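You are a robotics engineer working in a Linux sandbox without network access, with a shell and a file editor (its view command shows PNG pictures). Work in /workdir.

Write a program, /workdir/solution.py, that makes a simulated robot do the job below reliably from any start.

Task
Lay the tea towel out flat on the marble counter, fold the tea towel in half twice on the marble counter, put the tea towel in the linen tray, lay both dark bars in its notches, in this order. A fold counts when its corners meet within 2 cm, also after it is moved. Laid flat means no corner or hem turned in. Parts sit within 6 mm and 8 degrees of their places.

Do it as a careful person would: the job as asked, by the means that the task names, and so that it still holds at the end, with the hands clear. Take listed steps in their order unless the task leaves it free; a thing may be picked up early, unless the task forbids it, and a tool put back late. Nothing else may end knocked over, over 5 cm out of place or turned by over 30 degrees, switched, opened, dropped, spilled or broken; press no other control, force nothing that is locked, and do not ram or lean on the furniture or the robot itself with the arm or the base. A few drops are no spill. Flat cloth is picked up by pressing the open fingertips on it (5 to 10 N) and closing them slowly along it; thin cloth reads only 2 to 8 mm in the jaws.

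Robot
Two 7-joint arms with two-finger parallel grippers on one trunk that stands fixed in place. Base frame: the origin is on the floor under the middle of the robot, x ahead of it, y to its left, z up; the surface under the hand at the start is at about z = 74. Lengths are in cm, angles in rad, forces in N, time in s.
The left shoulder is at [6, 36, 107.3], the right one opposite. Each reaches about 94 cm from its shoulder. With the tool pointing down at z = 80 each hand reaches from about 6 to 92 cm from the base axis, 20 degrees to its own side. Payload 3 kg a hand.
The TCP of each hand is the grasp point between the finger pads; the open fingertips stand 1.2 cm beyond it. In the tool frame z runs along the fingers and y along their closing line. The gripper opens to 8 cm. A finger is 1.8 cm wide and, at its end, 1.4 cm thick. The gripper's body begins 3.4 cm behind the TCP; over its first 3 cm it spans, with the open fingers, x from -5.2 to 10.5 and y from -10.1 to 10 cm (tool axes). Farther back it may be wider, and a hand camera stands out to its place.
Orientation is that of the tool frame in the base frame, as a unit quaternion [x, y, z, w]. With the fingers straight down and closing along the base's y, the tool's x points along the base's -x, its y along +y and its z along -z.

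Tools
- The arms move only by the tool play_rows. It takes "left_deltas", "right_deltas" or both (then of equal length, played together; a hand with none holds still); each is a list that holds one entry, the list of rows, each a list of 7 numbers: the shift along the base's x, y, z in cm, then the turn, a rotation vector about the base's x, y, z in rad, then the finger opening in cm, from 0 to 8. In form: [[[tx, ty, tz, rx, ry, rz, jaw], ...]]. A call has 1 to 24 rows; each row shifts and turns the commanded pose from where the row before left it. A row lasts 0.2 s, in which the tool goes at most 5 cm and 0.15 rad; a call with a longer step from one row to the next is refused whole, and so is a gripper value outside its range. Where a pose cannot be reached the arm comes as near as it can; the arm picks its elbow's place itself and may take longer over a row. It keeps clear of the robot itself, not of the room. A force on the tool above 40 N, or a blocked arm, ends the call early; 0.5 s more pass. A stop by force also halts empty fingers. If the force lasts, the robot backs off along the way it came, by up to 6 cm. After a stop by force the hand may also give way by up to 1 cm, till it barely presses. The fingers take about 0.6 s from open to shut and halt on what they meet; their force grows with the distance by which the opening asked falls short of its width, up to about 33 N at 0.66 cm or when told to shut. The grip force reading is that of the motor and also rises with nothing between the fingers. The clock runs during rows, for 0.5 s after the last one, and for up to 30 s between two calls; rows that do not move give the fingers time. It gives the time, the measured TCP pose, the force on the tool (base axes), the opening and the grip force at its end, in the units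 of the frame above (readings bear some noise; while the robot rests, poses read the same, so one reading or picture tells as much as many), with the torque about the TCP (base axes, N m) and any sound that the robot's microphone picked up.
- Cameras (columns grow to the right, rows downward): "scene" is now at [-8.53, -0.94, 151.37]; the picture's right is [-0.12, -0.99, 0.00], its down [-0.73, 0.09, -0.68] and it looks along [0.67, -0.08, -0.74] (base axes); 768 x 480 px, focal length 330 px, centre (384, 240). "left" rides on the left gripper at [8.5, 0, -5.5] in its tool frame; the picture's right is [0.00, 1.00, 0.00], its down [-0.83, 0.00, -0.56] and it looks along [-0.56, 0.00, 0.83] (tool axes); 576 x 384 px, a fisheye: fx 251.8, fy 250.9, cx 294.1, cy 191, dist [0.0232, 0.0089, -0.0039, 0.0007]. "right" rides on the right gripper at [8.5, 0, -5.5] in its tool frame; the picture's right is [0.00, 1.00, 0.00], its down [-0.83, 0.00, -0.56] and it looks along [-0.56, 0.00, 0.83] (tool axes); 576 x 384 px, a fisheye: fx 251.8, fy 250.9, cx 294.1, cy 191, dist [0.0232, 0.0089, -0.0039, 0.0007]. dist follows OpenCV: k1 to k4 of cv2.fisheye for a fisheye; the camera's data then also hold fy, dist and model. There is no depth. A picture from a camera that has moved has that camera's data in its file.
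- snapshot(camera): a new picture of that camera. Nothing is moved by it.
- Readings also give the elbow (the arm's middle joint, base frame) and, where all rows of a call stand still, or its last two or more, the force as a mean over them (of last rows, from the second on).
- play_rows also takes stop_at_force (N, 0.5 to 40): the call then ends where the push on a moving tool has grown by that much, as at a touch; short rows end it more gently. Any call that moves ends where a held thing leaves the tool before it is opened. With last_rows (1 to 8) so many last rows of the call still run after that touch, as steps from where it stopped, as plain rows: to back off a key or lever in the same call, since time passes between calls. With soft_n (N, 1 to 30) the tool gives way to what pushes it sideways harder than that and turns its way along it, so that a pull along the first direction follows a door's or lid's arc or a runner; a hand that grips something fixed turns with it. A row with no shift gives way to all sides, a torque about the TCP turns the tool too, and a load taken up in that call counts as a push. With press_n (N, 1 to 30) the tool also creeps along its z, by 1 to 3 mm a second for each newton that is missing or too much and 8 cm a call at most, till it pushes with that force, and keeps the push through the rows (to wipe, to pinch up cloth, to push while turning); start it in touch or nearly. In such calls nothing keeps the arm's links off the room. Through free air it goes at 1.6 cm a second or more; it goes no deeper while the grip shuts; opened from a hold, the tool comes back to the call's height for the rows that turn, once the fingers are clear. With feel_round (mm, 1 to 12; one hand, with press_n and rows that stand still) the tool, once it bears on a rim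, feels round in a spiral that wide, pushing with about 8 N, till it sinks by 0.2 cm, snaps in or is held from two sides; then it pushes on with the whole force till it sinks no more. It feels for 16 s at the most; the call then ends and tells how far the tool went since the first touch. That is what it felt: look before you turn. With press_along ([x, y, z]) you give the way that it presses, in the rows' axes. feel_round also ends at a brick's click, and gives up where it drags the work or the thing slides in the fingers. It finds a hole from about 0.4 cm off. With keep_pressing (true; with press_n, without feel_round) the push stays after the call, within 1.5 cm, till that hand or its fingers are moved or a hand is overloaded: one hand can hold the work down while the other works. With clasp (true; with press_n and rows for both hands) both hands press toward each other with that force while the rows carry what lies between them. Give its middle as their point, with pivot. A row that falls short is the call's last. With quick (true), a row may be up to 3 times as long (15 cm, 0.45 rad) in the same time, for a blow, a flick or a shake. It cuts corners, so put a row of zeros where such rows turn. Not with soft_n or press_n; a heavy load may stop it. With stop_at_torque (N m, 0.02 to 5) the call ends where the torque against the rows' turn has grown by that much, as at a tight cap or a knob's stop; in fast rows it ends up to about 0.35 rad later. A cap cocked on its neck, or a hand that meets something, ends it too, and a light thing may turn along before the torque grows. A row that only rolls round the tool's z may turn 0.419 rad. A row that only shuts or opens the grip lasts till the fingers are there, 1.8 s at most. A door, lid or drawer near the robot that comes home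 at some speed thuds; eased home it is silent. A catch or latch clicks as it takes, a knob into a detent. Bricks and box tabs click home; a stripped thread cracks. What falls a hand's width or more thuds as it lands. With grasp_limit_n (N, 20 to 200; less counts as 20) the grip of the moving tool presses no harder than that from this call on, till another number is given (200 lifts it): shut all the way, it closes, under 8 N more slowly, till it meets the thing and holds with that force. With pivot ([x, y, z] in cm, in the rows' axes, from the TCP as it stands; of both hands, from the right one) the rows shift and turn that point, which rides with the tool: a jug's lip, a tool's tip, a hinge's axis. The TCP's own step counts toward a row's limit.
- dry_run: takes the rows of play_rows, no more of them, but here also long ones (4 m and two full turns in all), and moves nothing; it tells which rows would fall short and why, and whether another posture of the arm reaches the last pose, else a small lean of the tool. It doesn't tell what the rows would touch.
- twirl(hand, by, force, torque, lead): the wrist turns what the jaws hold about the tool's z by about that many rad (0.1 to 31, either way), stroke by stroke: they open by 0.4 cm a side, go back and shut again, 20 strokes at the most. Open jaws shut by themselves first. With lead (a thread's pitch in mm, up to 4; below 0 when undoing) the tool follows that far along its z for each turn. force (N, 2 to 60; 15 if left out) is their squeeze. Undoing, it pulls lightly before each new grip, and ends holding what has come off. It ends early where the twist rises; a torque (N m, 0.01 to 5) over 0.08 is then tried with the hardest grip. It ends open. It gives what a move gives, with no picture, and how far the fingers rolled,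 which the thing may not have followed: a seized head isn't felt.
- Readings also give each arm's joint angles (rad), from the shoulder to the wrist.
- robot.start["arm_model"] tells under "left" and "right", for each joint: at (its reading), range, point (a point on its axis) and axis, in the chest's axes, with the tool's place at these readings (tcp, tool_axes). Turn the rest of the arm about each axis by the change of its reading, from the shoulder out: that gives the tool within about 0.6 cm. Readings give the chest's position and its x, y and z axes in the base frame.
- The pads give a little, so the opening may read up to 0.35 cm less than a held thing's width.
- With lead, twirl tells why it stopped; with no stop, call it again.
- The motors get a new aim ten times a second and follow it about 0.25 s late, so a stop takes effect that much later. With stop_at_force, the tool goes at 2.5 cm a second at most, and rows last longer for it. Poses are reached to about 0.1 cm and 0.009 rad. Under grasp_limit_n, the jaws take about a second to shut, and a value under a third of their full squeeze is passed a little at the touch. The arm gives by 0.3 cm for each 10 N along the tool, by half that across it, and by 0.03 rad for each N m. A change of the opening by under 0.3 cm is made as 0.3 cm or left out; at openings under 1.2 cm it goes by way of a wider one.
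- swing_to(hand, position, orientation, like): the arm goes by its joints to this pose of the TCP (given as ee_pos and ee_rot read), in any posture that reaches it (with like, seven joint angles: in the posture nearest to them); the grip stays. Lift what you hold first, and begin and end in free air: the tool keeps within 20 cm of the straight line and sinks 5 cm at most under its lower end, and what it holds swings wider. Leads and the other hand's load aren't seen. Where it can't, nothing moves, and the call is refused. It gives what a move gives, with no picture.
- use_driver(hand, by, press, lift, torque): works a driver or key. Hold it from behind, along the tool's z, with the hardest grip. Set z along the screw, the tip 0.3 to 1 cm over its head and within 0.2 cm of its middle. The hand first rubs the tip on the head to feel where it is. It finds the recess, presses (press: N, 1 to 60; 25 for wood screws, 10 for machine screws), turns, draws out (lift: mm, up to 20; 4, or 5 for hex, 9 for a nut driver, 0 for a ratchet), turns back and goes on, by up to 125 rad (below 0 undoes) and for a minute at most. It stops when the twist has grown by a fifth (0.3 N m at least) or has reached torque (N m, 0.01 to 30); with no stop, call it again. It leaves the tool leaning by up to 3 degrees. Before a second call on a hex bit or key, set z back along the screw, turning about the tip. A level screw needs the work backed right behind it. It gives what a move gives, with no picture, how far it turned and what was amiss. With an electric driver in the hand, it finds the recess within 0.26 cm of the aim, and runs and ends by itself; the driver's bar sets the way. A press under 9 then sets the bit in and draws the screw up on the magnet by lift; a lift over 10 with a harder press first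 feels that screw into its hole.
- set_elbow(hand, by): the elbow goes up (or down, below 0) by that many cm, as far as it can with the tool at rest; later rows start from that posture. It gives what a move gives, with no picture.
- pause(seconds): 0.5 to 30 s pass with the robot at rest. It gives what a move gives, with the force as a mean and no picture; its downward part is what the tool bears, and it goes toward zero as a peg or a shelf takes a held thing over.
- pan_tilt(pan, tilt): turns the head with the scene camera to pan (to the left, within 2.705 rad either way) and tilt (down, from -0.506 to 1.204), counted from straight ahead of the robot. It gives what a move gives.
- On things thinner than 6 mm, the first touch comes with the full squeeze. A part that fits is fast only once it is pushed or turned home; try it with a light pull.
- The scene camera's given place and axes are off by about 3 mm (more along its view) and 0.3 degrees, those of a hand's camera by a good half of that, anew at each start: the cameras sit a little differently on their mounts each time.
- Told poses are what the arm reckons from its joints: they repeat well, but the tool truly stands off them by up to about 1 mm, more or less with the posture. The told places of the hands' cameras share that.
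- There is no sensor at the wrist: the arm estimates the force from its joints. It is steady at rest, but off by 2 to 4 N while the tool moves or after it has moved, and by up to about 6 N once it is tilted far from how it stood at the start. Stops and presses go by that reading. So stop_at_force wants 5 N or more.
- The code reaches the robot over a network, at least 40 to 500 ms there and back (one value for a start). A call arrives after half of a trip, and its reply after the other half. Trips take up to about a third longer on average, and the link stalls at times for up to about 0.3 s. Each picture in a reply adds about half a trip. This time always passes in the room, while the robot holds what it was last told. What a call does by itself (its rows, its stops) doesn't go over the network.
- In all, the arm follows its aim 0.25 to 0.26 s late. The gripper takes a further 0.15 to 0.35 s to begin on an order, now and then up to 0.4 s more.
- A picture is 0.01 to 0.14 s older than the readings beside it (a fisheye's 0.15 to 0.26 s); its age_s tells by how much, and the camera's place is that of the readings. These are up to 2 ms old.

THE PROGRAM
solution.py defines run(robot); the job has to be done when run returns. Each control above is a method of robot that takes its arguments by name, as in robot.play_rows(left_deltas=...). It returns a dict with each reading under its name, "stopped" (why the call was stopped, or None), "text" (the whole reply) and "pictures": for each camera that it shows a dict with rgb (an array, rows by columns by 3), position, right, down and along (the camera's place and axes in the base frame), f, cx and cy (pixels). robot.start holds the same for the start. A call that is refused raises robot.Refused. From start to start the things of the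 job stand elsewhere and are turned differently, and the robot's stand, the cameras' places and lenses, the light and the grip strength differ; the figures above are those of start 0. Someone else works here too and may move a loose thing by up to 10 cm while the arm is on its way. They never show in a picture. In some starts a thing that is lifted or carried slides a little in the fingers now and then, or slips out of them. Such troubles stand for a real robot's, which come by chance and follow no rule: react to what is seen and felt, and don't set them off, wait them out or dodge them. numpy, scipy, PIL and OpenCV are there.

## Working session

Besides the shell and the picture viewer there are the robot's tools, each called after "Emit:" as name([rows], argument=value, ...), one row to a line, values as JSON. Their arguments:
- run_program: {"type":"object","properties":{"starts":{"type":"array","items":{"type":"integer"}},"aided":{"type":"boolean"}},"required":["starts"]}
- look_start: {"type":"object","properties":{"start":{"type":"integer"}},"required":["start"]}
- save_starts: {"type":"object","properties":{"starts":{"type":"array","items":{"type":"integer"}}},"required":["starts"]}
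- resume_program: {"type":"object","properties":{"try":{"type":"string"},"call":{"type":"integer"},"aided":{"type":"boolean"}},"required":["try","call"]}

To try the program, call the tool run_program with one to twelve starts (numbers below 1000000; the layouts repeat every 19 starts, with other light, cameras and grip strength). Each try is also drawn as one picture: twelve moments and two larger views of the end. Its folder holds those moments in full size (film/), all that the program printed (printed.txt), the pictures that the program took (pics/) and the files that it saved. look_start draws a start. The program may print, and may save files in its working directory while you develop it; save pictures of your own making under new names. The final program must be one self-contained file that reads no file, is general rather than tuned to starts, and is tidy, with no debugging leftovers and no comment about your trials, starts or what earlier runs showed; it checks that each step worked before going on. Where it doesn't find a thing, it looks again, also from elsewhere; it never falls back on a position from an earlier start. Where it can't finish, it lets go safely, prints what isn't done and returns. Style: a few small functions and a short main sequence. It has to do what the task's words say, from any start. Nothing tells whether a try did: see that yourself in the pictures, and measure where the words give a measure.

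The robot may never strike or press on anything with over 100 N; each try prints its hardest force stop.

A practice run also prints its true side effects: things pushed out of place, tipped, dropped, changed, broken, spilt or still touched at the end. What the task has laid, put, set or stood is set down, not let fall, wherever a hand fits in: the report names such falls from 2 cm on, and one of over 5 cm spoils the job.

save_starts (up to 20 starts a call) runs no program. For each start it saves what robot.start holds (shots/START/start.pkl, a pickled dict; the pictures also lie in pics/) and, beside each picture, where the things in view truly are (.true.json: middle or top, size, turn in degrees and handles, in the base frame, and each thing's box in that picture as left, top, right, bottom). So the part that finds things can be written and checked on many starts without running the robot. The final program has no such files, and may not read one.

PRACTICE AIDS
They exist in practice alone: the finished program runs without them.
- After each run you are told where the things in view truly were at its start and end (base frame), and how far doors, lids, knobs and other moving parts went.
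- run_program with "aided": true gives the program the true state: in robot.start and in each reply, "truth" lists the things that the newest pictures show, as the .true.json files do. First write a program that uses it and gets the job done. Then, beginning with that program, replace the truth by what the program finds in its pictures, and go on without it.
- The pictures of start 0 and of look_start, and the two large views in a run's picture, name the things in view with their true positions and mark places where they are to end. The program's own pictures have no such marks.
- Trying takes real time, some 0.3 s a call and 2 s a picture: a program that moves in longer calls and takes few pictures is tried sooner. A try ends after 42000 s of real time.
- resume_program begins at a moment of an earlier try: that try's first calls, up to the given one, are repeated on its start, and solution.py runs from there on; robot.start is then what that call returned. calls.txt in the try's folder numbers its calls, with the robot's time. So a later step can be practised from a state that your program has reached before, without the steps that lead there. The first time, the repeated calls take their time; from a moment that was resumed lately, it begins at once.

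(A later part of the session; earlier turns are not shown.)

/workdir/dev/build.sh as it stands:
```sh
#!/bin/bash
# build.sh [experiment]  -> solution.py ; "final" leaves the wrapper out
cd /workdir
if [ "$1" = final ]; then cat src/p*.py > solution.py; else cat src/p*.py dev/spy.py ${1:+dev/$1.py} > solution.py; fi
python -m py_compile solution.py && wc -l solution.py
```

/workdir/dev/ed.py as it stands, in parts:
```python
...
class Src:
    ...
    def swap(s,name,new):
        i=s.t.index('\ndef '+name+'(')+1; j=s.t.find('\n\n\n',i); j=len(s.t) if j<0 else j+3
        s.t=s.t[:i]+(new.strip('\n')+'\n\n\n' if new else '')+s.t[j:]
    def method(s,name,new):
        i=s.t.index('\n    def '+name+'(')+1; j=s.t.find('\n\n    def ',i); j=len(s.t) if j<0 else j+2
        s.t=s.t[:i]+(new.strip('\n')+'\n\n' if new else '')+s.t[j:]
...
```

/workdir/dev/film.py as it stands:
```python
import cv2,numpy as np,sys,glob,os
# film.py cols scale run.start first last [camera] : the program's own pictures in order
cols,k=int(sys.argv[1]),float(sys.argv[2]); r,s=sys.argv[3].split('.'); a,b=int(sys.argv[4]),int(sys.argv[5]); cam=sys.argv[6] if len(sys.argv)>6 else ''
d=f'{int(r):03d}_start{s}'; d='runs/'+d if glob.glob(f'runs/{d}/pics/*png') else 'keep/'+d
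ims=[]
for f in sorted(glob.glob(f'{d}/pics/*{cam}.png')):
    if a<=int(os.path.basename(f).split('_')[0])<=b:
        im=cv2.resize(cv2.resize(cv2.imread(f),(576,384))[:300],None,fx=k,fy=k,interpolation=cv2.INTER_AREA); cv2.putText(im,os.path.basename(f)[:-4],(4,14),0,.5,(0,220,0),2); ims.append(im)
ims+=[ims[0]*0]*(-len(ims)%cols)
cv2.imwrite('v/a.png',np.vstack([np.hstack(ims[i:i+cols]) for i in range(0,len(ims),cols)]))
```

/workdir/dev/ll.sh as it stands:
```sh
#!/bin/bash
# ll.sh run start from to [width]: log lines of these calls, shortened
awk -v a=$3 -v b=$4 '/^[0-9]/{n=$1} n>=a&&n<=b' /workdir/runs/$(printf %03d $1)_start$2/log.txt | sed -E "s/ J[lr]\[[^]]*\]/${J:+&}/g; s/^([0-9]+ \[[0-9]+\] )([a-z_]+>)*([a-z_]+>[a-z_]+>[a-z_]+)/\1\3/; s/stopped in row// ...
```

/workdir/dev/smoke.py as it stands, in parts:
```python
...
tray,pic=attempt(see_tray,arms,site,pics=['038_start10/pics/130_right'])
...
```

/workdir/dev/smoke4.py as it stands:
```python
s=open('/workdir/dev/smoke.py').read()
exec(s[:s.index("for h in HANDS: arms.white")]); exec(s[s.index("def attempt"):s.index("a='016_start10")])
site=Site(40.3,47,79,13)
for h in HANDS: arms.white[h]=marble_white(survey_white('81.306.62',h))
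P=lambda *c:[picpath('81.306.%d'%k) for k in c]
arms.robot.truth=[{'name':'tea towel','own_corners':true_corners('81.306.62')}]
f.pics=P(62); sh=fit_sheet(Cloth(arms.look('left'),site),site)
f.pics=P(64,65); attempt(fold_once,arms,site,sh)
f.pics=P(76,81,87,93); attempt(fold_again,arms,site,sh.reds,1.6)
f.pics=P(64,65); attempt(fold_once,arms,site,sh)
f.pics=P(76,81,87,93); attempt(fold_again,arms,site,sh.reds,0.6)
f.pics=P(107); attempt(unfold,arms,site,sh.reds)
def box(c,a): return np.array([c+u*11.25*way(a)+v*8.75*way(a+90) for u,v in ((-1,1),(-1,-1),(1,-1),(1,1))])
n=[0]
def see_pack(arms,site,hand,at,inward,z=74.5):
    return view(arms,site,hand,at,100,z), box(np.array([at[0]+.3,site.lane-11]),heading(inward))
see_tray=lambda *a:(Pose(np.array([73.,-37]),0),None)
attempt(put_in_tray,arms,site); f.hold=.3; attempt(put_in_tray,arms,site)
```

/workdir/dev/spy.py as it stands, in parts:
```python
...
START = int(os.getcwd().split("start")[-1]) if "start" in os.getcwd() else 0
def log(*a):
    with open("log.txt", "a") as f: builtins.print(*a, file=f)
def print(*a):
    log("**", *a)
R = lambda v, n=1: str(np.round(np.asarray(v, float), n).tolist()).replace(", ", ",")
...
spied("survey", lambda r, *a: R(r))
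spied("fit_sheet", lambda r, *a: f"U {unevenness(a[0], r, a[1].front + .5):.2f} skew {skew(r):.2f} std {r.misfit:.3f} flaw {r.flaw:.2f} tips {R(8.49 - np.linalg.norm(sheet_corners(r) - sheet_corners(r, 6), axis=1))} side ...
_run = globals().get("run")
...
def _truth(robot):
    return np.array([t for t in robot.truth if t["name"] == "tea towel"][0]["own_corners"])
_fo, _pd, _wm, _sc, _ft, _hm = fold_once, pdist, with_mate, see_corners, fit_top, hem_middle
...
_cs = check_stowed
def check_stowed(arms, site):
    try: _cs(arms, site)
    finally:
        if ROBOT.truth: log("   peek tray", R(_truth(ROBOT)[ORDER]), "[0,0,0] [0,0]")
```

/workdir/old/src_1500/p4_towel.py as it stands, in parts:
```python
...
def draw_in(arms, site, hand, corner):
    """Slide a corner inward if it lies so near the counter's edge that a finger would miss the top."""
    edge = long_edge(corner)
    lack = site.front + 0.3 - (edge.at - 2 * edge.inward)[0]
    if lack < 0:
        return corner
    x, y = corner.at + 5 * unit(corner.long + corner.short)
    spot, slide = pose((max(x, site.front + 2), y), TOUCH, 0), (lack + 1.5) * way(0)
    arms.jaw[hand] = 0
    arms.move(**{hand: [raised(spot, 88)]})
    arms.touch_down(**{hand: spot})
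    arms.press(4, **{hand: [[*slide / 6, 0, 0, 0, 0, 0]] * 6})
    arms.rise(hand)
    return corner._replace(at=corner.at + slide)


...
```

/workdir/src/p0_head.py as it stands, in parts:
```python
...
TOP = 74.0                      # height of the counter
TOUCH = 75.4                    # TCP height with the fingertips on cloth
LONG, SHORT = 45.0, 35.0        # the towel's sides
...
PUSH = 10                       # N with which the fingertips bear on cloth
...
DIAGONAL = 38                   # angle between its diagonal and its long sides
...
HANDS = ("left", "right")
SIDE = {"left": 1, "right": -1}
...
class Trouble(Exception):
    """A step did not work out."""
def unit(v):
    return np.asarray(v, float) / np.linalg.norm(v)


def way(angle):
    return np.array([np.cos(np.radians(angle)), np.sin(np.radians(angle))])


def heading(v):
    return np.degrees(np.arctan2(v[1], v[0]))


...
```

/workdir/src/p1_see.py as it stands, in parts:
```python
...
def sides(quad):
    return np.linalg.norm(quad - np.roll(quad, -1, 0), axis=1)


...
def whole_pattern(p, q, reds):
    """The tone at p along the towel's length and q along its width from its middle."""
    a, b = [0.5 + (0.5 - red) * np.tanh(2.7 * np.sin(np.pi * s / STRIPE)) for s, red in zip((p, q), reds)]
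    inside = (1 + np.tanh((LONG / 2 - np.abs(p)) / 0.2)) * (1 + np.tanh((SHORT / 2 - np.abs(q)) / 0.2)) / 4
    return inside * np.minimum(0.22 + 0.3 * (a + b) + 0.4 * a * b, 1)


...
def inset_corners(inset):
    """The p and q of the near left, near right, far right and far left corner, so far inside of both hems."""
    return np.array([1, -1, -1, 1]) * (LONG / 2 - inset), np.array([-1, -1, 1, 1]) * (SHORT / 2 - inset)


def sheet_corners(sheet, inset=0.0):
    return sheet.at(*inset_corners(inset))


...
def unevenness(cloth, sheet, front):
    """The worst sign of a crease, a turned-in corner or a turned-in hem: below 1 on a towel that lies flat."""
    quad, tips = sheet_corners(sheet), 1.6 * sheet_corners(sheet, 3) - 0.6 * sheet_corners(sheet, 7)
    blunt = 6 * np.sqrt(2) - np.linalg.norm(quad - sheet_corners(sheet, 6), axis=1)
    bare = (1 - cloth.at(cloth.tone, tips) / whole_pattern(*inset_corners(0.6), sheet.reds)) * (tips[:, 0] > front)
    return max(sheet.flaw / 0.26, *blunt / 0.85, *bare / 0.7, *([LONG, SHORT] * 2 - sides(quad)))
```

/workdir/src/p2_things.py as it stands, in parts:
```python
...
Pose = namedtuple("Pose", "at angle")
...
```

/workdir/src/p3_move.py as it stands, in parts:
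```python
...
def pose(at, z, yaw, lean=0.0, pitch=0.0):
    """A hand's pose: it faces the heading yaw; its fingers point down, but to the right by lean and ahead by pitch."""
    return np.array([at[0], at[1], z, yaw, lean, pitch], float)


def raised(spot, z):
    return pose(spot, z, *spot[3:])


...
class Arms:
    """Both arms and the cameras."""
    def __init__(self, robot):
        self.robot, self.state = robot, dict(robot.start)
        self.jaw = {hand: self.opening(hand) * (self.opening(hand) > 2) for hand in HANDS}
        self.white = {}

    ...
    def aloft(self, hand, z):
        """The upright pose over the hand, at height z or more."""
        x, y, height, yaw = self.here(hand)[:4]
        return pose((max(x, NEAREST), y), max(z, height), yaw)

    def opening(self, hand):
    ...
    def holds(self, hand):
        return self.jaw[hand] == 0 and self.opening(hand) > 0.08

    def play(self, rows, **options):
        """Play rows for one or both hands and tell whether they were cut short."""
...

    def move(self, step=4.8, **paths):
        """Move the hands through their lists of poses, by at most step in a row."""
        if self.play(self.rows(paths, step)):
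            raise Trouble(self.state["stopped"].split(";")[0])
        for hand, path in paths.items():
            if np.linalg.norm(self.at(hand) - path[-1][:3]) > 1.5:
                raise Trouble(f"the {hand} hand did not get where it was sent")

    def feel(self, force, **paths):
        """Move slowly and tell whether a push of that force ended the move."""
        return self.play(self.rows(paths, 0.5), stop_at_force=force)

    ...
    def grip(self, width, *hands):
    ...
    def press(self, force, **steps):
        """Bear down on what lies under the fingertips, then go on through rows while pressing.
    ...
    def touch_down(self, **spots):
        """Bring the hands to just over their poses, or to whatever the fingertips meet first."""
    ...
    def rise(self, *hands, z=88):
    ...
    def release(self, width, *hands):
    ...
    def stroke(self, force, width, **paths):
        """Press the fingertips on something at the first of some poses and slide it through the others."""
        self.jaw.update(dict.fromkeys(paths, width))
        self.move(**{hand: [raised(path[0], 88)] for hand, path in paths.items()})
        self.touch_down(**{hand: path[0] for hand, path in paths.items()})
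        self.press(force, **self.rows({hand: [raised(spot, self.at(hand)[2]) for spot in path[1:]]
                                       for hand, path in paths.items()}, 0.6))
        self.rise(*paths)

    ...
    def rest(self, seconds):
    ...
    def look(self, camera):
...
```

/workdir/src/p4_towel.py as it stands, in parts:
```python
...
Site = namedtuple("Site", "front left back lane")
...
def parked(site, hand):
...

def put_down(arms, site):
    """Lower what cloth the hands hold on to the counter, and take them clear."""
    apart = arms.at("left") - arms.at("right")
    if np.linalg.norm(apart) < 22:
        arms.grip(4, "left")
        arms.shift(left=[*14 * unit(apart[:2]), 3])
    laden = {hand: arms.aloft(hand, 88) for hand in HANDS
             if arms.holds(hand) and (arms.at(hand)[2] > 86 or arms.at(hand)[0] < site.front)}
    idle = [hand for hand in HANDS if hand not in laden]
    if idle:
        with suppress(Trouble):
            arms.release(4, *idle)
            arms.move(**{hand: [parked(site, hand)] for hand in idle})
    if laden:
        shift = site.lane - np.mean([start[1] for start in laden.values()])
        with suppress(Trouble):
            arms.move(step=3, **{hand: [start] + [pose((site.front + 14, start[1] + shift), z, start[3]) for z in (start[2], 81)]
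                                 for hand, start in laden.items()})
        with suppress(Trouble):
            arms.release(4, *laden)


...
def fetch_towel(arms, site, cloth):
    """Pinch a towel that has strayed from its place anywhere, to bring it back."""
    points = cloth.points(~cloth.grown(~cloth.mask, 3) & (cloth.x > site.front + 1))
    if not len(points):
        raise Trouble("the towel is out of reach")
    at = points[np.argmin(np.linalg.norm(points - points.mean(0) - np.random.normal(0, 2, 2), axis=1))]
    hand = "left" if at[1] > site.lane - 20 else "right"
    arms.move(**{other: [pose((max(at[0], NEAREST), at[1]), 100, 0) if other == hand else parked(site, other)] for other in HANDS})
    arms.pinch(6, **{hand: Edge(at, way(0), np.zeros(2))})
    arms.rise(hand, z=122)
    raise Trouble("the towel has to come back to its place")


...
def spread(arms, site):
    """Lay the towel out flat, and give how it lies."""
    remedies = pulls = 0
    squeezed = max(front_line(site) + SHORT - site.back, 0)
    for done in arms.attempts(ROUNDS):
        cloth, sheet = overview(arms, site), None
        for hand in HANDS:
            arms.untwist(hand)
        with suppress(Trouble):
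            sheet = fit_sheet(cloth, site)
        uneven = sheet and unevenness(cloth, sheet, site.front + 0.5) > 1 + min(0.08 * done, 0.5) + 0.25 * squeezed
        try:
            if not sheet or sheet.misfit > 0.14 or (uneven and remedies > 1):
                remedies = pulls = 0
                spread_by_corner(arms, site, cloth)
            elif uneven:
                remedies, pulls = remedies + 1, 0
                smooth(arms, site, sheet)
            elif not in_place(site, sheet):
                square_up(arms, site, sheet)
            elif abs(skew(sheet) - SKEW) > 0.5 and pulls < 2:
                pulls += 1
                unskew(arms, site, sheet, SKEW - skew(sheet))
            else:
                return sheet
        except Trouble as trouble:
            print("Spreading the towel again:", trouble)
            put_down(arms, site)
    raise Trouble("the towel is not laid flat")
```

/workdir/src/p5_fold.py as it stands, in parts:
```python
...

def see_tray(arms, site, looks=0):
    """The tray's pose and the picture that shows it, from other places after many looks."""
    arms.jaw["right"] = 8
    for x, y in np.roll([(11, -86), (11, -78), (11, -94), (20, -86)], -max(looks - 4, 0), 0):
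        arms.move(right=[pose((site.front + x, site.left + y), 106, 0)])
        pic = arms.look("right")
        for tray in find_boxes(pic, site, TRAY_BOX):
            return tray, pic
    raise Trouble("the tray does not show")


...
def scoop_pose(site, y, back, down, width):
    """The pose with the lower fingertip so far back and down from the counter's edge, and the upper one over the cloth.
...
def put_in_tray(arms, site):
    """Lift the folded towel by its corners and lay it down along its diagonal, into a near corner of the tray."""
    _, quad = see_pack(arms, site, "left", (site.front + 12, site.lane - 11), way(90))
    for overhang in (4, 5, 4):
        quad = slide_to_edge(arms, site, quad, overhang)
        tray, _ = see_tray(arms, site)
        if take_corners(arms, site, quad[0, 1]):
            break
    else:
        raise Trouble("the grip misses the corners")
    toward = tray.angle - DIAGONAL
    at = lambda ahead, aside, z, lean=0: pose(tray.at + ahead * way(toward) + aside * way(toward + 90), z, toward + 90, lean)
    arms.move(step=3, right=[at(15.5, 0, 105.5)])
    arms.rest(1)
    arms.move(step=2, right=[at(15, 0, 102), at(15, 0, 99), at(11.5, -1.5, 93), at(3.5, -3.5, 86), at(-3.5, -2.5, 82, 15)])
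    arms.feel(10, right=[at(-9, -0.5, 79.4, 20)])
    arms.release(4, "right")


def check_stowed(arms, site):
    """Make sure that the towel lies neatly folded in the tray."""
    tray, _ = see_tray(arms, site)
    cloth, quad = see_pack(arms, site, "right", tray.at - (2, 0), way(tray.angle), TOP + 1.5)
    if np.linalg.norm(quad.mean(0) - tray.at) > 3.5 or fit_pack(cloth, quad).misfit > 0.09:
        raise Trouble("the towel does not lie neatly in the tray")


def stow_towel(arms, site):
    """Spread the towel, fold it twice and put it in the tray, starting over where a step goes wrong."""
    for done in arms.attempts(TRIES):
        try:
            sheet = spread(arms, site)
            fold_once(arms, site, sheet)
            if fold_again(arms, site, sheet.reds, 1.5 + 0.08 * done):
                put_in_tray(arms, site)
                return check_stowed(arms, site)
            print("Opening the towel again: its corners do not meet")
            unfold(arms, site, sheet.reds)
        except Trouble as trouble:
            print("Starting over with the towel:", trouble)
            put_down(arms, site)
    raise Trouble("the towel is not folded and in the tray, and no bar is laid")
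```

```bash
cd /workdir; for s in 400 425 406; do grep -n "take_corners>grip\|survey \|find_boxes" runs/086_start$s/log.txt | cut -c1-120 | tail -4; done
cat > dev/g2.py <<'E'
SITES = {400: (35.5, 51.5, 72, 17.5), 425: (30.5, 36.5, 70, 8), 406: (30.5, 36.5, 70, 8)}
TRAYS = {400: (63.5, -37), 425: (58.5, -52), 406: (58.5, -52)}
LEAN = 85
def report(arms, what):
    arms.look("right"); T = _truth(arms.robot); T = T[T[:, 2].argsort()]
    log("** ", what, R(T), round(_pd(T[:, :2]).max(), 2), round(_pd(T).max(), 2))
def trial(robot):
    arms = Arms(robot); site = Site(*SITES[START]); tray = Pose(np.array(TRAYS[START], float), 0.0)
    arms.jaw["right"] = 0
    y = arms.at("right")[1]
    at = lambda x, z, lean: pose((site.front + x, y), z, 90, lean)
    arms.move(step=2.5, right=[at(0, 81, scoop_pose(site, y, 1, 4.4, 8)[4] - 10), at(5, 93, 20), at(14, 104, 0)])
    toward = tray.angle - DIAGONAL
    at = lambda ahead, aside, z, lean=0: pose(tray.at + ahead * way(toward) + aside * way(toward + 90), z, toward + 90, lean)
    arms.move(step=3, right=[at(12, 0, 106, LEAN)])
    arms.rest(1); report(arms, "bent")
    arms.move(step=3, right=[at(15.5, 0, 105.5)])
    arms.rest(1); report(arms, "hung")
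    arms.move(step=2, right=[at(15, 0, 102), at(15, 0, 99), at(11.5, -1.5, 93), at(3.5, -3.5, 86), at(-3.5, -2.5, 82, 15)])
    arms.feel(10, right=[at(-9, -0.5, 79.4, 20)])
    arms.release(4, "right"); report(arms, "laid")
    T = _truth(arms.robot); tip = T[T[:, 2].argmax(), :2]
    arms.jaw["right"] = 0
    for inset, wait in ((1.0, 0), (1.0, 20)):
        spot = pose(tip + inset * way(-45), TOUCH + 1.3, 45)
        arms.move(right=[raised(spot, 88)])
        arms.touch_down(right=spot)
        arms.press(10, right=[[0] * 7] * 4)
        if wait: arms.rest(wait)
        arms.rise("right"); report(arms, f"pat {wait}")
E
dev/build.sh g2
```

```text
13:   survey [35.5,52.5,71.4,18.5]
178:   find_boxes (28.0, 22.8) 74.0 [63.52,-36.85,0.16]
184:107 [236] put_in_tray>take_corners>grip>shift R[34.3,9.6,75.5] F[2,2,5] o0.46 Jr[1.0,0.6,0.2,2.2,-1.8,1.0,1.2]
202:   find_boxes (28.0, 22.8) 74.0 [63.48,-36.87,0.18]
13:   survey [30.2,37.5,71.5,8.0]
169:   find_boxes (28.0, 22.8) 74.0 [58.56,-52.01,-0.04]
175:104 [255] put_in_tray>take_corners>grip>shift R[29.5,-1.3,75.6] F[2,0,0] o0.62 Jr[0.9,0.4,0.1,2.5,-1.8,0.6,1.2]
193:   find_boxes (28.0, 22.8) 74.0 [58.49,-51.94,0.03]
13:   survey [30.2,36.8,70.6,8.0]
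267:   find_boxes (28.0, 22.8) 74.0 [58.53,-51.83,0.29]
273:156 [346] put_in_tray>take_corners>grip>shift R[29.6,-1.8,75.5] F[-1,1,5] o0.66 Jr[0.9,0.4,0.2,2.5,-1.8,0.6,1.2]
291:   find_boxes (28.0, 22.8) 74.0 [58.47,-51.73,0.35]
1487 solution.py
```

Emit:
resume_program(try="086_start400", call=107, aided=true)

```text
start 400: the program ran to its end; ended at 300 s after 25 calls; force stops 0; side effects: none; picture: runs/087_start400/film.png
truly, at the start (base frame, cm): tea towel middle [62.6, 39.8, 76.1], its own corners [[47.0, 38.2, 74.1], [60.8, 33.1, 74.1], [70.7, 48.0, 74.1], [62.8, 39.2, 79.0]], 21% lying open; marble counter top [64.9, 1.0, 74.0], turned 90.0 degrees; linen tray top [63.5, -37.0, 74.8], turned -90.0 degrees; dark bar middle [41.1, -30.3, 74.8], turned -88.0 degrees; dark bar middle [45.9, -35.5, 74.8], turned -91.0 degrees; mailer leaflet middle [78.6, 12.9, 88.7], turned -93.0 degrees; linen tray middle [63.5, -37.0, 76.3], turned -90.0 degrees; hopper lid middle [70.5, -58.3, 74.7], turned -90.0 degrees; copper hopper middle [60.5, -62.8, 76.3], turned -90.0 degrees; grounds drawer middle [46.4, -62.8, 76.3], turned -90.0 degrees; pusher block middle [64.0, 57.5, 75.8], turned -90.0 degrees; ring burr middle [69.5, -68.3, 75.1], turned -20.0 degrees
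truly, at the end (base frame, cm): tea towel middle [63.6, -37.7, 75.4], its own corners [[52.2, -29.6, 75.6], [52.3, -29.8, 75.1], [52.2, -29.5, 74.9], [53.0, -29.9, 76.5]], 25% lying open; marble counter top [64.9, 1.0, 74.0], turned 90.0 degrees; linen tray top [63.5, -37.0, 74.8], turned -90.0 degrees; dark bar middle [41.1, -30.3, 74.8], turned -88.0 degrees; dark bar middle [45.9, -35.5, 74.8], turned -91.0 degrees; linen tray middle [63.5, -37.0, 76.3], turned -90.0 degrees; wing nut middle [45.0, 57.5, 75.2], turned -120.0 degrees; thick washer middle [56.5, 58.5, 74.4], turned -90.0 degrees; copper hopper middle [60.5, -62.8, 76.3], turned -90.0 degrees; hopper lid middle [70.5, -58.3, 74.7], turned -90.0 degrees; grounds drawer middle [46.4, -62.8, 76.3], turned -90.0 degrees; wing nut middle [49.5, 64.5, 75.2], turned -70.0 degrees; pusher block middle [64.0, 57.5, 75.8], turned -90.0 degrees; thick washer middle [57.5, 65.0, 74.4], turned -90.0 degrees; follower disc middle [68.0, 65.0, 75.8], turned -90.0 degrees; ring burr middle [69.5, -68.3, 75.1], turned -20.0 degrees
truly, parts that move: blue mailer left inner wall turns from 90 (shut) to 0 (open) degrees: -0 at the start, -0 to -0 on the way, -0 at the end; blue mailer left outer wall turns from 90 (shut) to 0 (open) degrees: -0 at the start, -0 to -0 on the way, -0 at the end; blue mailer left front ear turns from 90 (shut) to 0 (open) degrees: -0 at the start, -0 to -0 on the way, -0 at the end; blue mailer front wall turns from 90 (shut) to 0 (open) degrees: 0 at the start, 0 to 0 on the way, 0 at the end
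```

```bash
cd /workdir; grep -v "^      [YB]" runs/087_start400/log.txt | sed 's/ J[lr]\[[^]]*\]//g' | cut -c1-170; python dev/film.py 4 0.9 87.400 0 30 right
```

```text
1 [240] move R[49.4,9.6,103.8] F[0,2,0] o0.43
      T [[49.6,9.0,106.8],[49.4,9.1,106.2],[49.3,9.1,106.1],[50.9,9.2,105.6]] 0.08 106.8
2 [245] move R[73.1,-44.4,106.1] F[1,4,1] o0.43
      T [[70.5,-43.1,106.5],[71.0,-43.4,106.3],[71.1,-43.5,106.1],[71.6,-43.5,107.7]] 0.1 107.7
3 [246] rest
      T [[70.5,-43.1,106.5],[71.0,-43.4,106.2],[71.1,-43.5,106.1],[71.5,-43.4,107.6]] 0.1 107.6
4 [0] report>look right
      T [[70.5,-43.1,106.5],[71.0,-43.4,106.2],[71.1,-43.5,106.1],[71.5,-43.4,107.6]] 0.09 107.6
**  bent [[71.1,-43.5,106.1],[71.0,-43.4,106.2],[70.5,-43.1,106.5],[71.5,-43.4,107.6]] 1.04 1.56
5 [250] move R[75.6,-46.5,105.4] F[-1,1,1] o0.43
      T [[75.5,-47.0,108.4],[75.3,-46.8,107.8],[75.2,-46.7,107.7],[76.6,-47.7,107.2]] 0.08 108.4
6 [251] rest
      T [[75.5,-47.1,108.5],[75.4,-46.9,107.9],[75.3,-46.8,107.8],[76.6,-47.7,107.2]] 0.08 108.5
7 [0] report>look right
      T [[75.5,-47.1,108.5],[75.4,-46.9,107.9],[75.3,-46.8,107.8],[76.6,-47.7,107.2]] 0.07 108.5
**  hung [[76.6,-47.7,107.2],[75.3,-46.8,107.8],[75.4,-46.9,107.9],[75.5,-47.1,108.5]] 1.58 1.81
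8 [256] move R[59.1,-36.8,82.0] F[1,1,1] o0.43
      T [[58.4,-36.9,84.9],[58.4,-36.8,84.2],[58.3,-36.8,84.1],[59.7,-37.8,84.0]] 0.21 84.9
9 [259] feel R[56.2,-31.9,79.4] F[0,1,2] o0.43
      T [[55.2,-31.9,82.2],[55.3,-31.8,81.5],[55.2,-31.7,81.4],[56.6,-32.8,81.5]] 0.24 82.2
10 [261] release>grip>shift R[56.2,-31.9,79.4] F[0,2,2] o4.04
      T [[54.8,-31.3,80.4],[54.4,-31.2,79.6],[54.3,-31.0,79.6],[55.9,-32.0,79.9]] 0.24 80.4
11 [262] release>rise>move R[56.2,-31.9,88.0] F[0,2,1] o4.04
      T [[52.1,-29.6,75.6],[52.3,-29.8,75.1],[52.1,-29.5,74.9],[53.1,-30.1,76.7]] 0.25 77.8
12 [0] report>look right
**  laid [[52.1,-29.5,74.9],[52.3,-29.8,75.1],[52.1,-29.6,75.6],[53.1,-30.1,76.7]] 1.17 2.14
13 [264] move R[53.8,-30.8,87.9] F[1,2,0] o0.0
14 [265] touch_down>move R[53.9,-30.8,80.5] F[0,2,1] o0.0
15 [267] touch_down>feel R[53.8,-30.8,77.5] F[0,3,3] o0.0
      T [[52.1,-29.6,75.3],[52.2,-29.8,75.1],[52.1,-29.5,74.9],[53.0,-30.1,76.2]] 0.25 77.8
16 [269] press R[53.8,-30.8,76.5] F[-2,0,8] o0.0
      T [[52.1,-29.6,75.1],[52.3,-29.8,75.0],[52.1,-29.5,74.9],[52.8,-29.7,75.2]] 0.25 77.9
17 [271] rise>move R[53.8,-30.8,87.7] F[0,2,0] o0.0
      T [[52.1,-29.6,75.6],[52.3,-29.8,75.1],[52.1,-29.5,74.9],[52.9,-29.9,76.5]] 0.25 77.8
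18 [0] report>look right
**  pat 0 [[52.1,-29.5,74.9],[52.3,-29.8,75.1],[52.1,-29.6,75.6],[52.9,-29.9,76.5]] 0.89 1.83
19 [272] move R[53.9,-30.8,88.0] F[0,1,1] o0.0
20 [273] touch_down>move R[53.7,-30.8,80.5] F[1,1,1] o0.0
21 [275] touch_down>feel R[53.8,-30.8,77.5] F[-1,2,2] o0.0
      T [[52.1,-29.6,75.6],[52.3,-29.8,75.1],[52.1,-29.5,74.9],[52.9,-29.8,76.2]] 0.25 77.8
22 [278] press R[53.8,-30.8,76.5] F[-1,1,9] o0.0
      T [[52.1,-29.6,75.1],[52.3,-29.8,75.0],[52.1,-29.5,74.9],[52.8,-29.7,75.2]] 0.25 77.9
23 [298] rest
      T [[52.1,-29.6,75.1],[52.3,-29.8,75.0],[52.2,-29.5,74.9],[52.8,-29.7,75.2]] 0.25 77.9
24 [300] rise>move R[53.8,-30.9,87.7] F[0,2,0] o0.0
      T [[52.2,-29.6,75.6],[52.3,-29.8,75.1],[52.2,-29.5,74.9],[53.0,-29.9,76.5]] 0.25 77.8
25 [0] report>look right
**  pat 20 [[52.2,-29.5,74.9],[52.3,-29.8,75.1],[52.2,-29.6,75.6],[53.0,-29.9,76.5]] 0.89 1.83Traceback (most recent call last):
  File "/workdir/dev/film.py", line 9, in <module>
    ims+=[ims[0]*0]*(-len(ims)%cols)
          ~~~^^^
IndexError: list index out of range
```

```bash
cd /workdir; cat > dev/zq.py <<'E'
import glob,re,sys,numpy as np,json
rows=[]
for r in sys.argv[1:]:
  for d in sorted(glob.glob(f'runs/{int(r):03d}_start*')):
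    cur={}
    for l in open(d+'/log.txt'):
        m=re.match(r'   (flat|peek strip|peek swing|peek tray) (\[\[.*?\]\])',l)
        if m:
            z=np.array(json.loads(m[2]))[:,2]
            if m[1]=='flat': cur={}
            if m[1]=='peek tray' and 'peek tray' in cur: continue
            cur[m[1]]=z
            if m[1]=='peek tray' and len(cur)==4:
                a=[cur['flat']-74,cur['peek strip']-74,cur['peek swing']-74,z-74.8]; rows.append(np.concatenate(a))
                print(d[5:],int(d.split('start')[1])%19,*[' '.join('%4.1f'%v for v in x)+' |' for x in a])
R=np.array(rows); print(np.round(R.mean(0),2)); print('corr with tray fl',np.round([np.corrcoef(R[:,i],R[:,15])[0,1] for i in range(16)],2)); print('corr with tray nl',np.round([np.corrcoef(R[:,i],R[:,14])[0,1] for i in range(16)],2))
E
python dev/zq.py 82 83 84 86
```

```text
082_start324 1  0.1  0.2  0.6  0.9 |  0.1  0.4  0.8  0.1 |  0.1  0.2  0.9  1.5 |  0.1  0.3  1.0  1.6 |
082_start326 3  0.3  0.2  1.3  0.2 |  0.1  0.2  1.2  0.1 |  0.1  0.2  0.2  1.7 |  0.1  0.3  0.4  1.7 |
082_start328 5  0.1  0.2  0.1  0.1 |  0.1  0.4  0.1  0.1 |  0.1  0.3  0.8  1.1 |  0.1  0.4  1.0  1.2 |
082_start330 7  0.1  0.9  0.1  0.7 |  0.6  1.2  0.3  0.1 |  0.3  1.0  1.4  1.6 |  0.1  1.2  1.3  1.6 |
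082_start334 11  0.1  0.1  0.1  0.1 |  0.1  0.3  0.2  0.1 |  0.1  0.2  0.5  1.0 |  0.1  0.3  0.7  1.2 |
082_start336 13  0.1  0.1  1.3  0.5 |  0.1  0.3  1.5  0.1 |  0.1  0.2  0.2  1.7 |  0.1  0.3  0.3  1.6 |
082_start338 15  0.1  0.8  0.7  1.0 |  0.1  1.0  1.0  0.5 |  0.1  0.9  0.3  1.4 |  0.1  0.7  0.4  1.3 |
082_start339 16  0.1  0.5  0.1  0.1 |  0.5  0.6  0.3  0.1 |  0.3  0.6  1.1  1.2 |  0.4  0.7  1.3  1.4 |
082_start341 18  0.5  0.4  0.6  0.2 |  1.5  1.7  0.6  0.3 |  0.5  0.7  1.2  1.5 |  0.3  0.7  1.0  1.4 |
083_start342 0  0.1  0.1  1.1  0.2 |  0.1  0.3  1.4  0.1 |  0.1  0.2  0.2  1.6 |  0.1  0.2  0.3  1.4 |
083_start343 1  0.1  1.2  0.7  0.7 |  0.1  1.2  1.0  0.1 |  0.1  0.5  0.6  1.7 |  0.1  0.6  0.7  1.6 |
083_start344 2  1.9  0.1  0.1  1.0 |  0.1  0.3  0.3  0.1 |  0.1  0.2  1.0  1.2 |  0.2  0.3  1.2  1.3 |
083_start345 3  0.1  1.3  1.0  1.0 |  0.1  1.3  1.1  0.1 |  0.1  0.9  0.5  0.8 |  0.1  1.0  0.5  1.0 |
083_start346 4  0.4  0.2  0.1  0.1 |  0.1  0.4  0.2  0.1 |  0.1  0.3  0.3  0.8 |  0.1  0.4  0.6  1.0 |
083_start347 5  1.0  0.1  0.1  0.1 |  0.1  0.3  0.2  0.1 |  0.1  0.2  0.6  0.9 |  0.1  0.3  1.0  1.2 |
083_start348 6  0.1  0.7  0.8  0.1 |  0.1  0.8  1.2  0.1 |  0.1  0.6  0.5  1.5 |  0.1  0.5  0.6  1.4 |
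083_start351 9  0.6 -2.6 -0.9  1.1 |  0.1  0.3  0.3  0.1 |  0.1  0.3  1.5  2.1 |  0.1  0.3  1.3  1.4 |
083_start354 12  0.1  0.1  1.1  0.9 |  0.1  0.3  1.5  0.1 |  0.1  0.2  0.1  1.5 |  0.1  0.2  0.3  1.6 |
083_start357 15  0.1  0.1  0.1  0.1 |  0.1  0.3  0.3  0.2 |  0.1  0.3  0.8  0.7 |  0.1  0.2  1.0  0.9 |
083_start359 17  0.1  0.2  0.1  0.1 |  0.1  0.4  0.2  0.1 |  0.1  0.3  0.4  0.8 |  0.1  0.3  0.8  1.1 |
084_start361 0  0.1  0.1  1.0  0.8 |  0.1  0.4  1.3  0.1 |  0.1  0.2  0.6  1.5 |  0.1  0.3  0.7  1.5 |
084_start362 1  0.1  0.1  0.1  1.2 |  0.1  0.1  0.2  0.1 |  0.1  0.1  1.1  1.6 |  0.1  0.2  1.3  1.4 |
084_start364 3  0.1  0.1  0.3  0.1 |  0.1  0.3  0.5  0.1 |  0.1  0.3  0.8  1.0 |  0.1  0.3  0.6  0.9 |
084_start366 5  0.3  0.1  0.7  0.2 |  0.1  0.2  0.9  0.1 |  0.1  0.3  0.4  0.9 |  0.1  0.3  0.8  1.2 |
084_start367 6  0.1  1.0  0.1  0.8 |  0.1  1.1  0.5  0.1 |  0.2  1.0  1.2  2.2 |  0.1  1.0  1.1  1.9 |
084_start370 9  0.1 -2.2 -0.8  0.7 |  0.1  0.5  0.2  0.1 |  0.1  0.3  0.5  0.9 |  0.1  0.3  0.8  1.3 |
084_start371 10  0.1  0.1  0.3  0.7 |  0.3  0.4  0.7  0.3 |  0.1  0.3  0.8  1.5 |  0.1  0.2  0.9  1.2 |
084_start374 13  0.1  0.1  0.1  0.8 |  0.1  0.2  0.2  0.1 |  0.1  0.2  0.8  1.3 |  0.1  0.1  0.9  1.2 |
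084_start375 14  0.1  0.1  1.1  0.1 |  0.1  0.3  1.3  0.1 |  0.1  0.3  0.4  1.6 |  0.1  0.3  0.4  1.5 |
084_start376 15  0.8  0.1  0.1  0.1 |  0.1  0.1  0.2  0.1 |  0.1  0.2  0.8  1.0 |  0.1  0.3  1.0  1.2 |
084_start393 13  0.1  0.2  1.2  0.3 |  0.1  0.3  1.3  0.1 |  0.1  0.2  0.5  1.3 |  0.1  0.2  0.6  1.4 |
086_start400 1  0.1  0.1  0.7  1.0 |  0.1  0.3  0.8  0.1 |  0.1  0.2  0.9  2.0 |  0.1  0.3  0.9  2.0 |
086_start406 7  0.4  0.3  0.1  0.8 |  0.4  0.6  0.3  0.1 |  0.2  0.3  1.2  1.9 |  0.1  0.4  1.5  2.3 |
086_start408 9  0.1 -2.5 -1.2  0.7 |  0.1  0.4  0.1  0.1 |  0.1  0.3  0.5  1.3 |  0.1  0.3  0.8  1.5 |
086_start412 13  0.1  0.1  0.1  0.5 |  0.1  0.4  0.2  0.1 |  0.1  0.3  0.5  0.9 |  0.1  0.3  0.8  1.3 |
086_start419 1  0.1  0.4  0.1  0.1 |  0.1  0.5  0.2  0.1 |  0.1  0.5  1.5  1.8 |  0.1  0.5  0.9  1.2 |
086_start425 7  0.1  0.1  0.1  0.1 |  0.1  0.1  0.2  0.1 |  0.1  0.1  1.3  1.5 |  0.1  0.1  1.7  1.7 |
086_start427 9  0.1 -2.2 -0.1  0.2 |  0.1  0.2  0.3  0.1 |  0.1  0.2  1.5  1.7 |  0.1  0.3  0.8  1.2 |
086_start438 1  0.1  0.2  0.2  0.3 |  0.1  0.4  0.4  0.1 |  0.1  0.3  0.4  1.0 |  0.1  0.3  0.7  1.3 |
086_start444 7  0.2  0.2  0.1  0.1 |  0.1  0.4  0.2  0.1 |  0.1  0.3  0.8  1.1 |  0.1  0.3  1.0  1.3 |
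086_start446 9  0.1 -1.3 -0.5  0.1 |  0.1  0.3  0.3  0.1 |  0.1  0.2  1.2  1.6 |  0.1  0.1  2.0  2.3 |
086_start446 9  0.2 -1.4 -0.7  0.5 |  0.1  0.2  0.4  0.1 |  0.1  0.2  1.0  1.3 |  0.1  0.2  1.1  1.6 |
086_start482 7  1.3  0.8  0.1  0.3 |  0.1  1.2  0.3  0.1 |  0.1  0.9  1.6  2.4 |  0.1  0.2  1.9  2.3 |
[ 0.26 -0.01  0.29  0.46  0.17  0.49  0.57  0.12  0.12  0.36  0.78  1.39
  0.11  0.37  0.9   1.43]
corr with tray fl [ 0.1  -0.   -0.01  0.22  0.07  0.18  0.11 -0.15  0.14  0.12  0.34  0.74
 -0.04 -0.03  0.51  1.  ]
corr with tray nl [ 0.34 -0.13 -0.57  0.    0.17  0.07 -0.63 -0.14  0.22  0.09  0.8   0.3
  0.18 -0.07  1.    0.51]
```

```bash
cd /workdir; python - <<'E'
import glob,re,collections,numpy as np
held=[];empty=[]
for f in sorted(glob.glob('runs/0[78]*/log.txt')):
    for l in open(f):
        m=re.match(r'\d+ \[\d+\] (\S+)',l)
        if not m: continue
        for h,o in re.findall(r' ([LR])\[[^]]*\] F\[[^]]*\] o([\d.]+)',l):
            o=float(o)
            if re.search(r'(lay_diagonal|lay_flat|fold_once|fold_again)>(move|feel)$',m[1]) or (m[1].endswith('trail>move') and h=='L'):
                held.append(o)
                if o<0.13: print(f[5:17],l[:150].rstrip())
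            elif o<0.5 and re.search('stroke|slide',m[1]): empty.append(o)
print(len(held),np.percentile(held,[0.5,1,2,5,50])); print(len(empty),np.percentile(empty,[50,90,99,100]))
E
```

```text
075_start269 31 [74] spread>spread_by_corner>lay_diagonal>move L[37.3,29.4,106.0] F[-1,0,0] o0.24 R[37.4,-4.2,106.0] F[-2,1,0] o0.04 Jl[0.2,-0.7,0.0,2.8,0.0,1.1,-1
075_start269 32 [80] spread>spread_by_corner>lay_diagonal>feel L[37.2,38.0,106.1] F[0,1,0] o0.24 R[37.1,-13.1,106.0] F[0,3,0] o0.04 Jl[0.1,-0.8,-0.1,2.8,-0.1,1.1,-
075_start269 33 [84] spread>spread_by_corner>lay_diagonal>move L[70.3,37.0,83.9] F[-1,-1,0] o0.24 R[70.3,-12.0,84.0] F[1,2,0] o0.04 Jl[0.1,0.6,-0.1,1.8,0.1,0.7,-1.
075_start269 55 [137] spread>spread_by_corner>pinch_tail>trail>move L[53.1,-13.8,136.2] F[0,-1,0] o0.12 R[50.3,-35.5,104.0] F[0,0,1] o1.44 Jl[0.8,0.3,0.1,1.0,-0.0,
075_start269 56 [139] spread>spread_by_corner>pinch_tail>trail>move L[53.1,-17.4,135.7] F[-2,-1,0] o0.12 R[50.3,-35.5,104.0] F[0,1,0] o1.44 Jl[0.8,0.4,0.1,1.0,-0.0
075_start269 58 [146] spread>spread_by_corner>pinch_tail>trail>move L[53.3,36.6,101.0] F[-2,0,-1] o0.12 Jl[0.4,-0.2,-0.4,2.4,-0.1,0.9,-1.5]
075_start269 67 [167] spread>spread_by_corner>lay_diagonal>move L[37.2,29.8,106.0] F[0,-2,-2] o0.12 R[37.3,-4.9,105.9] F[1,3,-1] o0.2 Jl[0.4,-0.7,-0.2,2.8,-0.1,1.1
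075_start269 68 [172] spread>spread_by_corner>lay_diagonal>feel L[37.2,37.9,106.0] F[-1,-2,0] o0.12 R[37.2,-13.0,106.0] F[0,3,0] o0.2 Jl[0.3,-0.8,-0.3,2.8,-0.3,1.2
075_start269 69 [177] spread>spread_by_corner>lay_diagonal>move L[70.3,37.0,84.0] F[-2,-2,1] o0.12 R[70.3,-12.0,84.1] F[-2,3,0] o0.2 Jl[0.3,0.6,-0.3,1.8,0.3,0.7,-1
082_start332 206 [436] unfold>lay_flat>move L[49.2,35.1,115.0] F[0,0,-1] o0.23 R[49.3,0.0,115.0] F[-1,1,-1] o0.08 Jl[0.6,-0.5,-0.5,2.3,-0.2,1.3,-1.4] Jr[0.6,0.0,0.
082_start332 207 [438] unfold>lay_flat>feel L[49.3,38.0,115.0] F[0,-2,-1] o0.23 R[49.3,-3.1,115.0] F[0,2,-1] o0.08 Jl[0.5,-0.5,-0.5,2.3,-0.2,1.3,-1.4] Jr[0.6,-0.1,
082_start332 208 [440] unfold>lay_flat>move L[72.7,38.1,110.5] F[0,-1,0] o0.23 R[72.7,-3.1,110.6] F[0,0,0] o0.08 Jl[0.5,0.3,-0.7,1.7,0.2,1.0,-1.7] Jr[0.5,0.5,-0.0,
082_start332 210 [446] unfold>lay_flat>move L[36.7,38.0,79.7] F[0,0,-1] o0.23 R[36.8,-3.1,79.7] F[0,-2,0] o0.08 Jl[0.6,0.1,-0.6,2.9,0.2,0.4,-1.8] Jr[0.7,0.3,0.1,2.
086_start463 165 [372] spread>spread_by_corner>lay_diagonal>move L[60.3,31.1,84.0] F[-2,1,0] o0.2 R[60.3,-17.0,84.0] F[-1,0,0] o0.0 Jl[0.3,0.4,-0.2,2.2,0.2,0.5,-1.
3036 [0.13 0.14 0.16 0.18 0.24]
1353 [0. 0. 0. 0.]
```

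```bash
cd /workdir; dev/ll.sh 75 269 29 34 170; grep -h "pinch>grip" runs/0[678]*/log.txt | grep -o " o[0-9.]*" | sort | uniq -c | head -14 | tr '\n' ' '
```

```text
29 [68] pinch>grip>shift R[57.0,9.7,75.4] F[0,1,10] o0.12
      T [[53.2,37.4,100.3],[49.5,24.1,74.1],[53.9,6.6,74.1],[55.1,30.6,74.1]] 0.27 101.5
30 [70] pinch_tail>rise>move R[56.8,9.5,81.4] F[-1,2,-1] o0.04
      T [[53.2,37.4,100.2],[49.5,24.1,74.1],[53.9,6.4,74.1],[55.1,30.6,74.1]] 0.28 101.5
31 [74] spread_by_corner>lay_diagonal>move L[37.3,29.4,106.0] F[-1,0,0] o0.24 R[37.4,-4.2,106.0] F[-2,1,0] o0.04
      T [[37.3,30.3,105.2],[42.1,22.7,74.1],[55.2,9.4,74.1],[36.2,26.8,73.0]] 0.23 106.4
32 [80] spread_by_corner>lay_diagonal>feel L[37.2,38.0,106.1] F[0,1,0] o0.24 R[37.1,-13.1,106.0] F[0,3,0] o0.04
      T [[37.2,39.0,105.3],[40.1,25.4,74.1],[53.6,11.8,74.1],[37.2,35.2,72.8]] 0.25 106.5
33 [84] spread_by_corner>lay_diagonal>move L[70.3,37.0,83.9] F[-1,-1,0] o0.24 R[70.3,-12.0,84.0] F[1,2,0] o0.04
      T [[70.3,37.9,83.2],[44.1,28.5,74.1],[50.9,10.6,74.1],[41.1,37.6,74.1]] 0.33 84.4
34 [86] release>grip>shift R[70.3,-12.0,84.0] F[0,2,-1] o3.96
      T [[70.2,38.0,83.2],[44.1,28.5,74.1],[50.9,10.6,74.1],[41.1,37.6,74.1]] 0.33 84.4
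      3  o      49  o0.0       1  o0.06       2  o0.1       2  o0.12       1  o0.13       1  o0.14       3  o0.15       6  o0.16       5  o0.17      18  o0.18      13  o0.19      37  o0.2      45  o0.21 
```

```bash
cd /workdir; cp -r src old/src_086; python - <<'E'
import sys
sys.path.insert(0,'dev'); from ed import Src
with Src('p3_move') as s:
    s.sub('self.opening(hand) > 0.08','self.opening(hand) > 0.06')
    s.method('move','''    def move(self, step=4.8, **paths):
        """Move the hands through their lists of poses, by at most step in a row."""
        laden = [hand for hand in paths if self.holds(hand)]
        if self.play(self.rows(paths, step)):
            raise Trouble(self.state["stopped"].split(";")[0])
        for hand, path in paths.items():
            if np.linalg.norm(self.at(hand) - path[-1][:3]) > 1.5:
                raise Trouble(f"the {hand} hand did not get where it was sent")
            if hand in laden and not self.holds(hand):
                raise Trouble(f"the {hand} hand has lost what it held")
''')
with Src('p1_see') as s:
    s.swap('unevenness','''def unevenness(cloth, sheet, front, waves):
    """The worst sign of a crease, a turned-in corner or a turned-in hem: below 1 on a towel that lies flat.

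    Each gentle wave that it is known to have may shorten its sides.
    """
    quad, tips = sheet_corners(sheet), 1.6 * sheet_corners(sheet, 3) - 0.6 * sheet_corners(sheet, 7)
    blunt = 6 * np.sqrt(2) - np.linalg.norm(quad - sheet_corners(sheet, 6), axis=1)
    bare = (1 - cloth.at(cloth.tone, tips) / whole_pattern(*inset_corners(0.6), sheet.reds)) * (tips[:, 0] > front)
    return max(sheet.flaw / 0.26, *blunt / 0.85, *bare / 0.7, *([LONG, SHORT] * 2 - sides(quad) - 0.8 * waves))
''')
with Src('p4_towel') as s:
    s.sub('unevenness(cloth, sheet, site.front + 0.5) >','unevenness(cloth, sheet, site.front + 0.5, pulls) >')
    s.swap('put_down','''def put_down(arms, site):
    """Lift what cloth the hands hold clear of the counter's edge, lower it on to the counter and take them away."""
    apart = arms.at("left") - arms.at("right")
    if np.linalg.norm(apart) < 22:
        arms.grip(4, "left")
        arms.shift(left=[*14 * unit(apart[:2]), 3])
    laden = [hand for hand in HANDS if arms.holds(hand) and (arms.at(hand)[2] > 80 or arms.at(hand)[0] < site.front)]
    idle = [hand for hand in HANDS if hand not in laden]
    if idle:
        with suppress(Trouble):
            arms.release(4, *idle)
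            arms.move(**{hand: [parked(site, hand)] for hand in idle})
    if laden:
        starts = {hand: arms.aloft(hand, 128 if idle else 110) for hand in laden}
        shift = site.lane - np.mean([start[1] for start in starts.values()])
        with suppress(Trouble):
            arms.move(step=3, **{hand: [start] + [pose((site.front + 16, start[1] + shift), z, start[3]) for z in (start[2], 81)]
                                 for hand, start in starts.items()})
        with suppress(Trouble):
            arms.release(4, *laden)
''')
    s.sub('''    arms.rise(hand, z=122)
''','''    arms.rise(hand)
''')
with Src('p5_fold') as s:
    s.sub('''def see_tray(arms''','''def pat(arms, hand, quad, z):
    """Press the tips of the folded towel's open corners flat, where they lie at the level z."""
    inward = unit(quad[2] - quad[0])
    arms.stroke(PUSH, 0, **{hand: [pose(quad[0] + 1.2 * inward, TOUCH + z - TOP, heading(inward) - 90 * SIDE[hand])]})


def see_tray(arms''')
E
grep -n "def see_pack" -A6 src/p5_fold.py; grep -n "unevenness" dev/spy.py | cut -c1-120
```

```text
88:def see_pack(arms, site, hand, at, inward, z=TOP + 0.7):
89-    """A plan of the twice folded towel and its corners, as seen looking inward from its short open end."""
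90-    cloth = view(arms, site, hand, at, z + 24, z)
91-    return cloth, check_size(in_order(outline(cloth, site.front + 0.9), inward), SHORT / 2, LONG / 2, 2.5)
92-
93-
94-def pat(arms, hand, quad, z):
58:spied("fit_sheet", lambda r, *a: f"U {unevenness(a[0], r, a[1].front + .5):.2f} skew {skew(r):.2f} std {r.misfit:.3f}
```

```bash
cd /workdir; python - <<'E'
import sys
sys.path.insert(0,'dev'); from ed import Src
with Src('p3_move') as s:
    s.sub('''        self.jaw.update(dict.fromkeys(paths, width))
        self.move(**{hand: [raised(path[0], 88)]''','''        self.grip(width, *paths)
        self.move(**{hand: [raised(path[0], 88)]''')
    s.sub('{hand: self.opening(hand) * (self.opening(hand) > 2) for hand in HANDS}','{hand: self.opening(hand) for hand in HANDS}')
with Src('p5_fold') as s:
    s.sub('''way(90))
    for overhang''','''way(90))
    pat(arms, "left", quad, TOP + 0.3)
    for overhang''')
    s.sub('''def check_stowed(arms, site):
    """Make sure that the towel lies neatly folded in the tray."""''','''def check_stowed(arms, site):
    """Make sure that the towel lies neatly folded in the tray, and pat its corners down."""''')
    s.sub('''        raise Trouble("the towel does not lie neatly in the tray")
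''','''        raise Trouble("the towel does not lie neatly in the tray")
    pat(arms, "right", quad, TOP + 1.1)
''')
s=open('dev/spy.py').read()
s=s.replace("a[1].front + .5)","a[1].front + .5, 0)")
s+='''_pat = pat
def pat(arms, hand, quad, z):
    def say(w):
        if ROBOT.truth:
            T = _truth(ROBOT)[ORDER]; log("   pat", hand, w, R(T[:, 2] - z + .3), round(_pd(T[:, :2]).max(), 2), round(_pd(T).max(), 2), R(T[3, :2] - quad[0]))
    say("before"); _pat(arms, hand, quad, z); say("after")
'''
open('dev/spy.py','w').write(s)
E
dev/build.sh; cat dev/smoke.py | head -60; python dev/smoke4.py 2>&1 | tail -20
```

```text
1477 solution.py
import sys;sys.path.insert(0,'/workdir/dev')
from tools import *
os.chdir('/tmp'); 
if os.path.exists('log.txt'): os.remove('log.txt')
exec(open('/workdir/solution.py').read())
class Fake:
    class Refused(Exception): pass
    def __init__(s):
        s.start=pickle.load(open('/workdir/shots/10/start.pkl','rb')); s.st={k:v for k,v in s.start.items() if k!='pictures'}; s.pics=[]; s.hold=0.5; s.t=0
    def play_rows(s,**k):
        n=set()
        for h in HANDS:
            if h+'_deltas' in k:
                rows=np.array(k[h+'_deltas'][0]); n.add(len(rows)); assert 1<=len(rows)<=24 and rows.shape[1]==7
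                assert np.linalg.norm(rows[:,:3],axis=1).max()<=5 and np.linalg.norm(rows[:,3:6],axis=1).max()<=.15 and 0<=rows[:,6].min()<=rows[:,6].max()<=8
                s.st[h+'_ee_pos']=(np.array(s.st[h+'_ee_pos'])+rows[:,:3].sum(0)).tolist(); r=Rotation.from_quat(s.st[h+'_ee_rot'])
                for x in rows: r=Rotation.from_rotvec(x[3:6])*r
                s.st[h+'_ee_rot']=r.as_quat().tolist(); s.st[h+'_opening']=max(rows[-1,6],s.hold)
        assert len(n)==1; s.t+=.2*n.pop()+.5
        return {**s.st,'stopped':None,'t':s.t}
    def pause(s,seconds): return {**s.st,'stopped':None}
    def snapshot(s,camera):
        p=s.pics.pop(0) if len(s.pics)>1 else s.pics[0]
        return {'pictures':{camera:load(p)}}
f=Fake(); arms=Arms(Spy(f)); site=Site(45.2,51.2,84.5,14.2)
for h in HANDS: arms.white[h]=marble_white(load(glob.glob(f'/workdir/runs/016_start10/pics/00[45]_{h}.png')[0])['rgb'])
def attempt(fn,*a,pics=None):
    if pics: f.pics=['/workdir/runs/'+p for p in pics]
    try:
        r=fn(*a); builtins.print(fn.__name__,'ok',str(r)[:100].replace('\n',' ')); return r
    except Trouble as e: builtins.print(fn.__name__,'Trouble',e)
a='016_start10/pics/'
attempt(survey,arms,pics=[a+'001_scene',a+'004_left',a+'005_right'])
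cl=attempt(overview,arms,site,pics=[a+'009_left'])
attempt(spread_by_corner,arms,site,cl,pics=[a+'011_left',a+'035_right'])
attempt(shake_out,arms,site,pics=[a+'009_left'])
attempt(draw_in,arms,site,'left',Corner(np.array([45.,30]),way(-90),way(0),0))
attempt(lay_diagonal,arms,site); attempt(pinch_mate,arms,site,pics=[a+'035_right'])
for k in range(4): attempt(lay_flat,arms,site)
for p in ('099_left',):
    cl=attempt(overview,arms,site,pics=[a+p]); sh=attempt(fit_sheet,cl,site.front)
    if sh:
        builtins.print(unevenness(sh),in_place(site,sh),slant(sh))
        attempt(spread_by_hem,arms,site,sh); attempt(fold_once,arms,site,sh)
attempt(fold_again,arms,site,-1,pics=['038_start10/pics/075_left'])
attempt(slide_to_edge,arms,site,-1,pics=['038_start10/pics/101_left'])
tray,pic=attempt(see_tray,arms,site,pics=['038_start10/pics/130_right'])
attempt(take_corners,arms,site,5.0)
for START,side in enumerate((1,-1,1)): attempt(lay_in_tray,arms,tray,side)
attempt(check_stowed,arms,site)
ROUNDS=1; f.hold=1.55
attempt(lay_bars,arms,site); attempt(sits_well,arms,notch_lines(tray)[0])
attempt(put_down,arms,site)
fold_once ok None
fold_again ok True
fold_once ok None
fold_again ok False
unfold ok None
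put_in_tray ok None
put_in_tray Trouble the grip misses the corners
```

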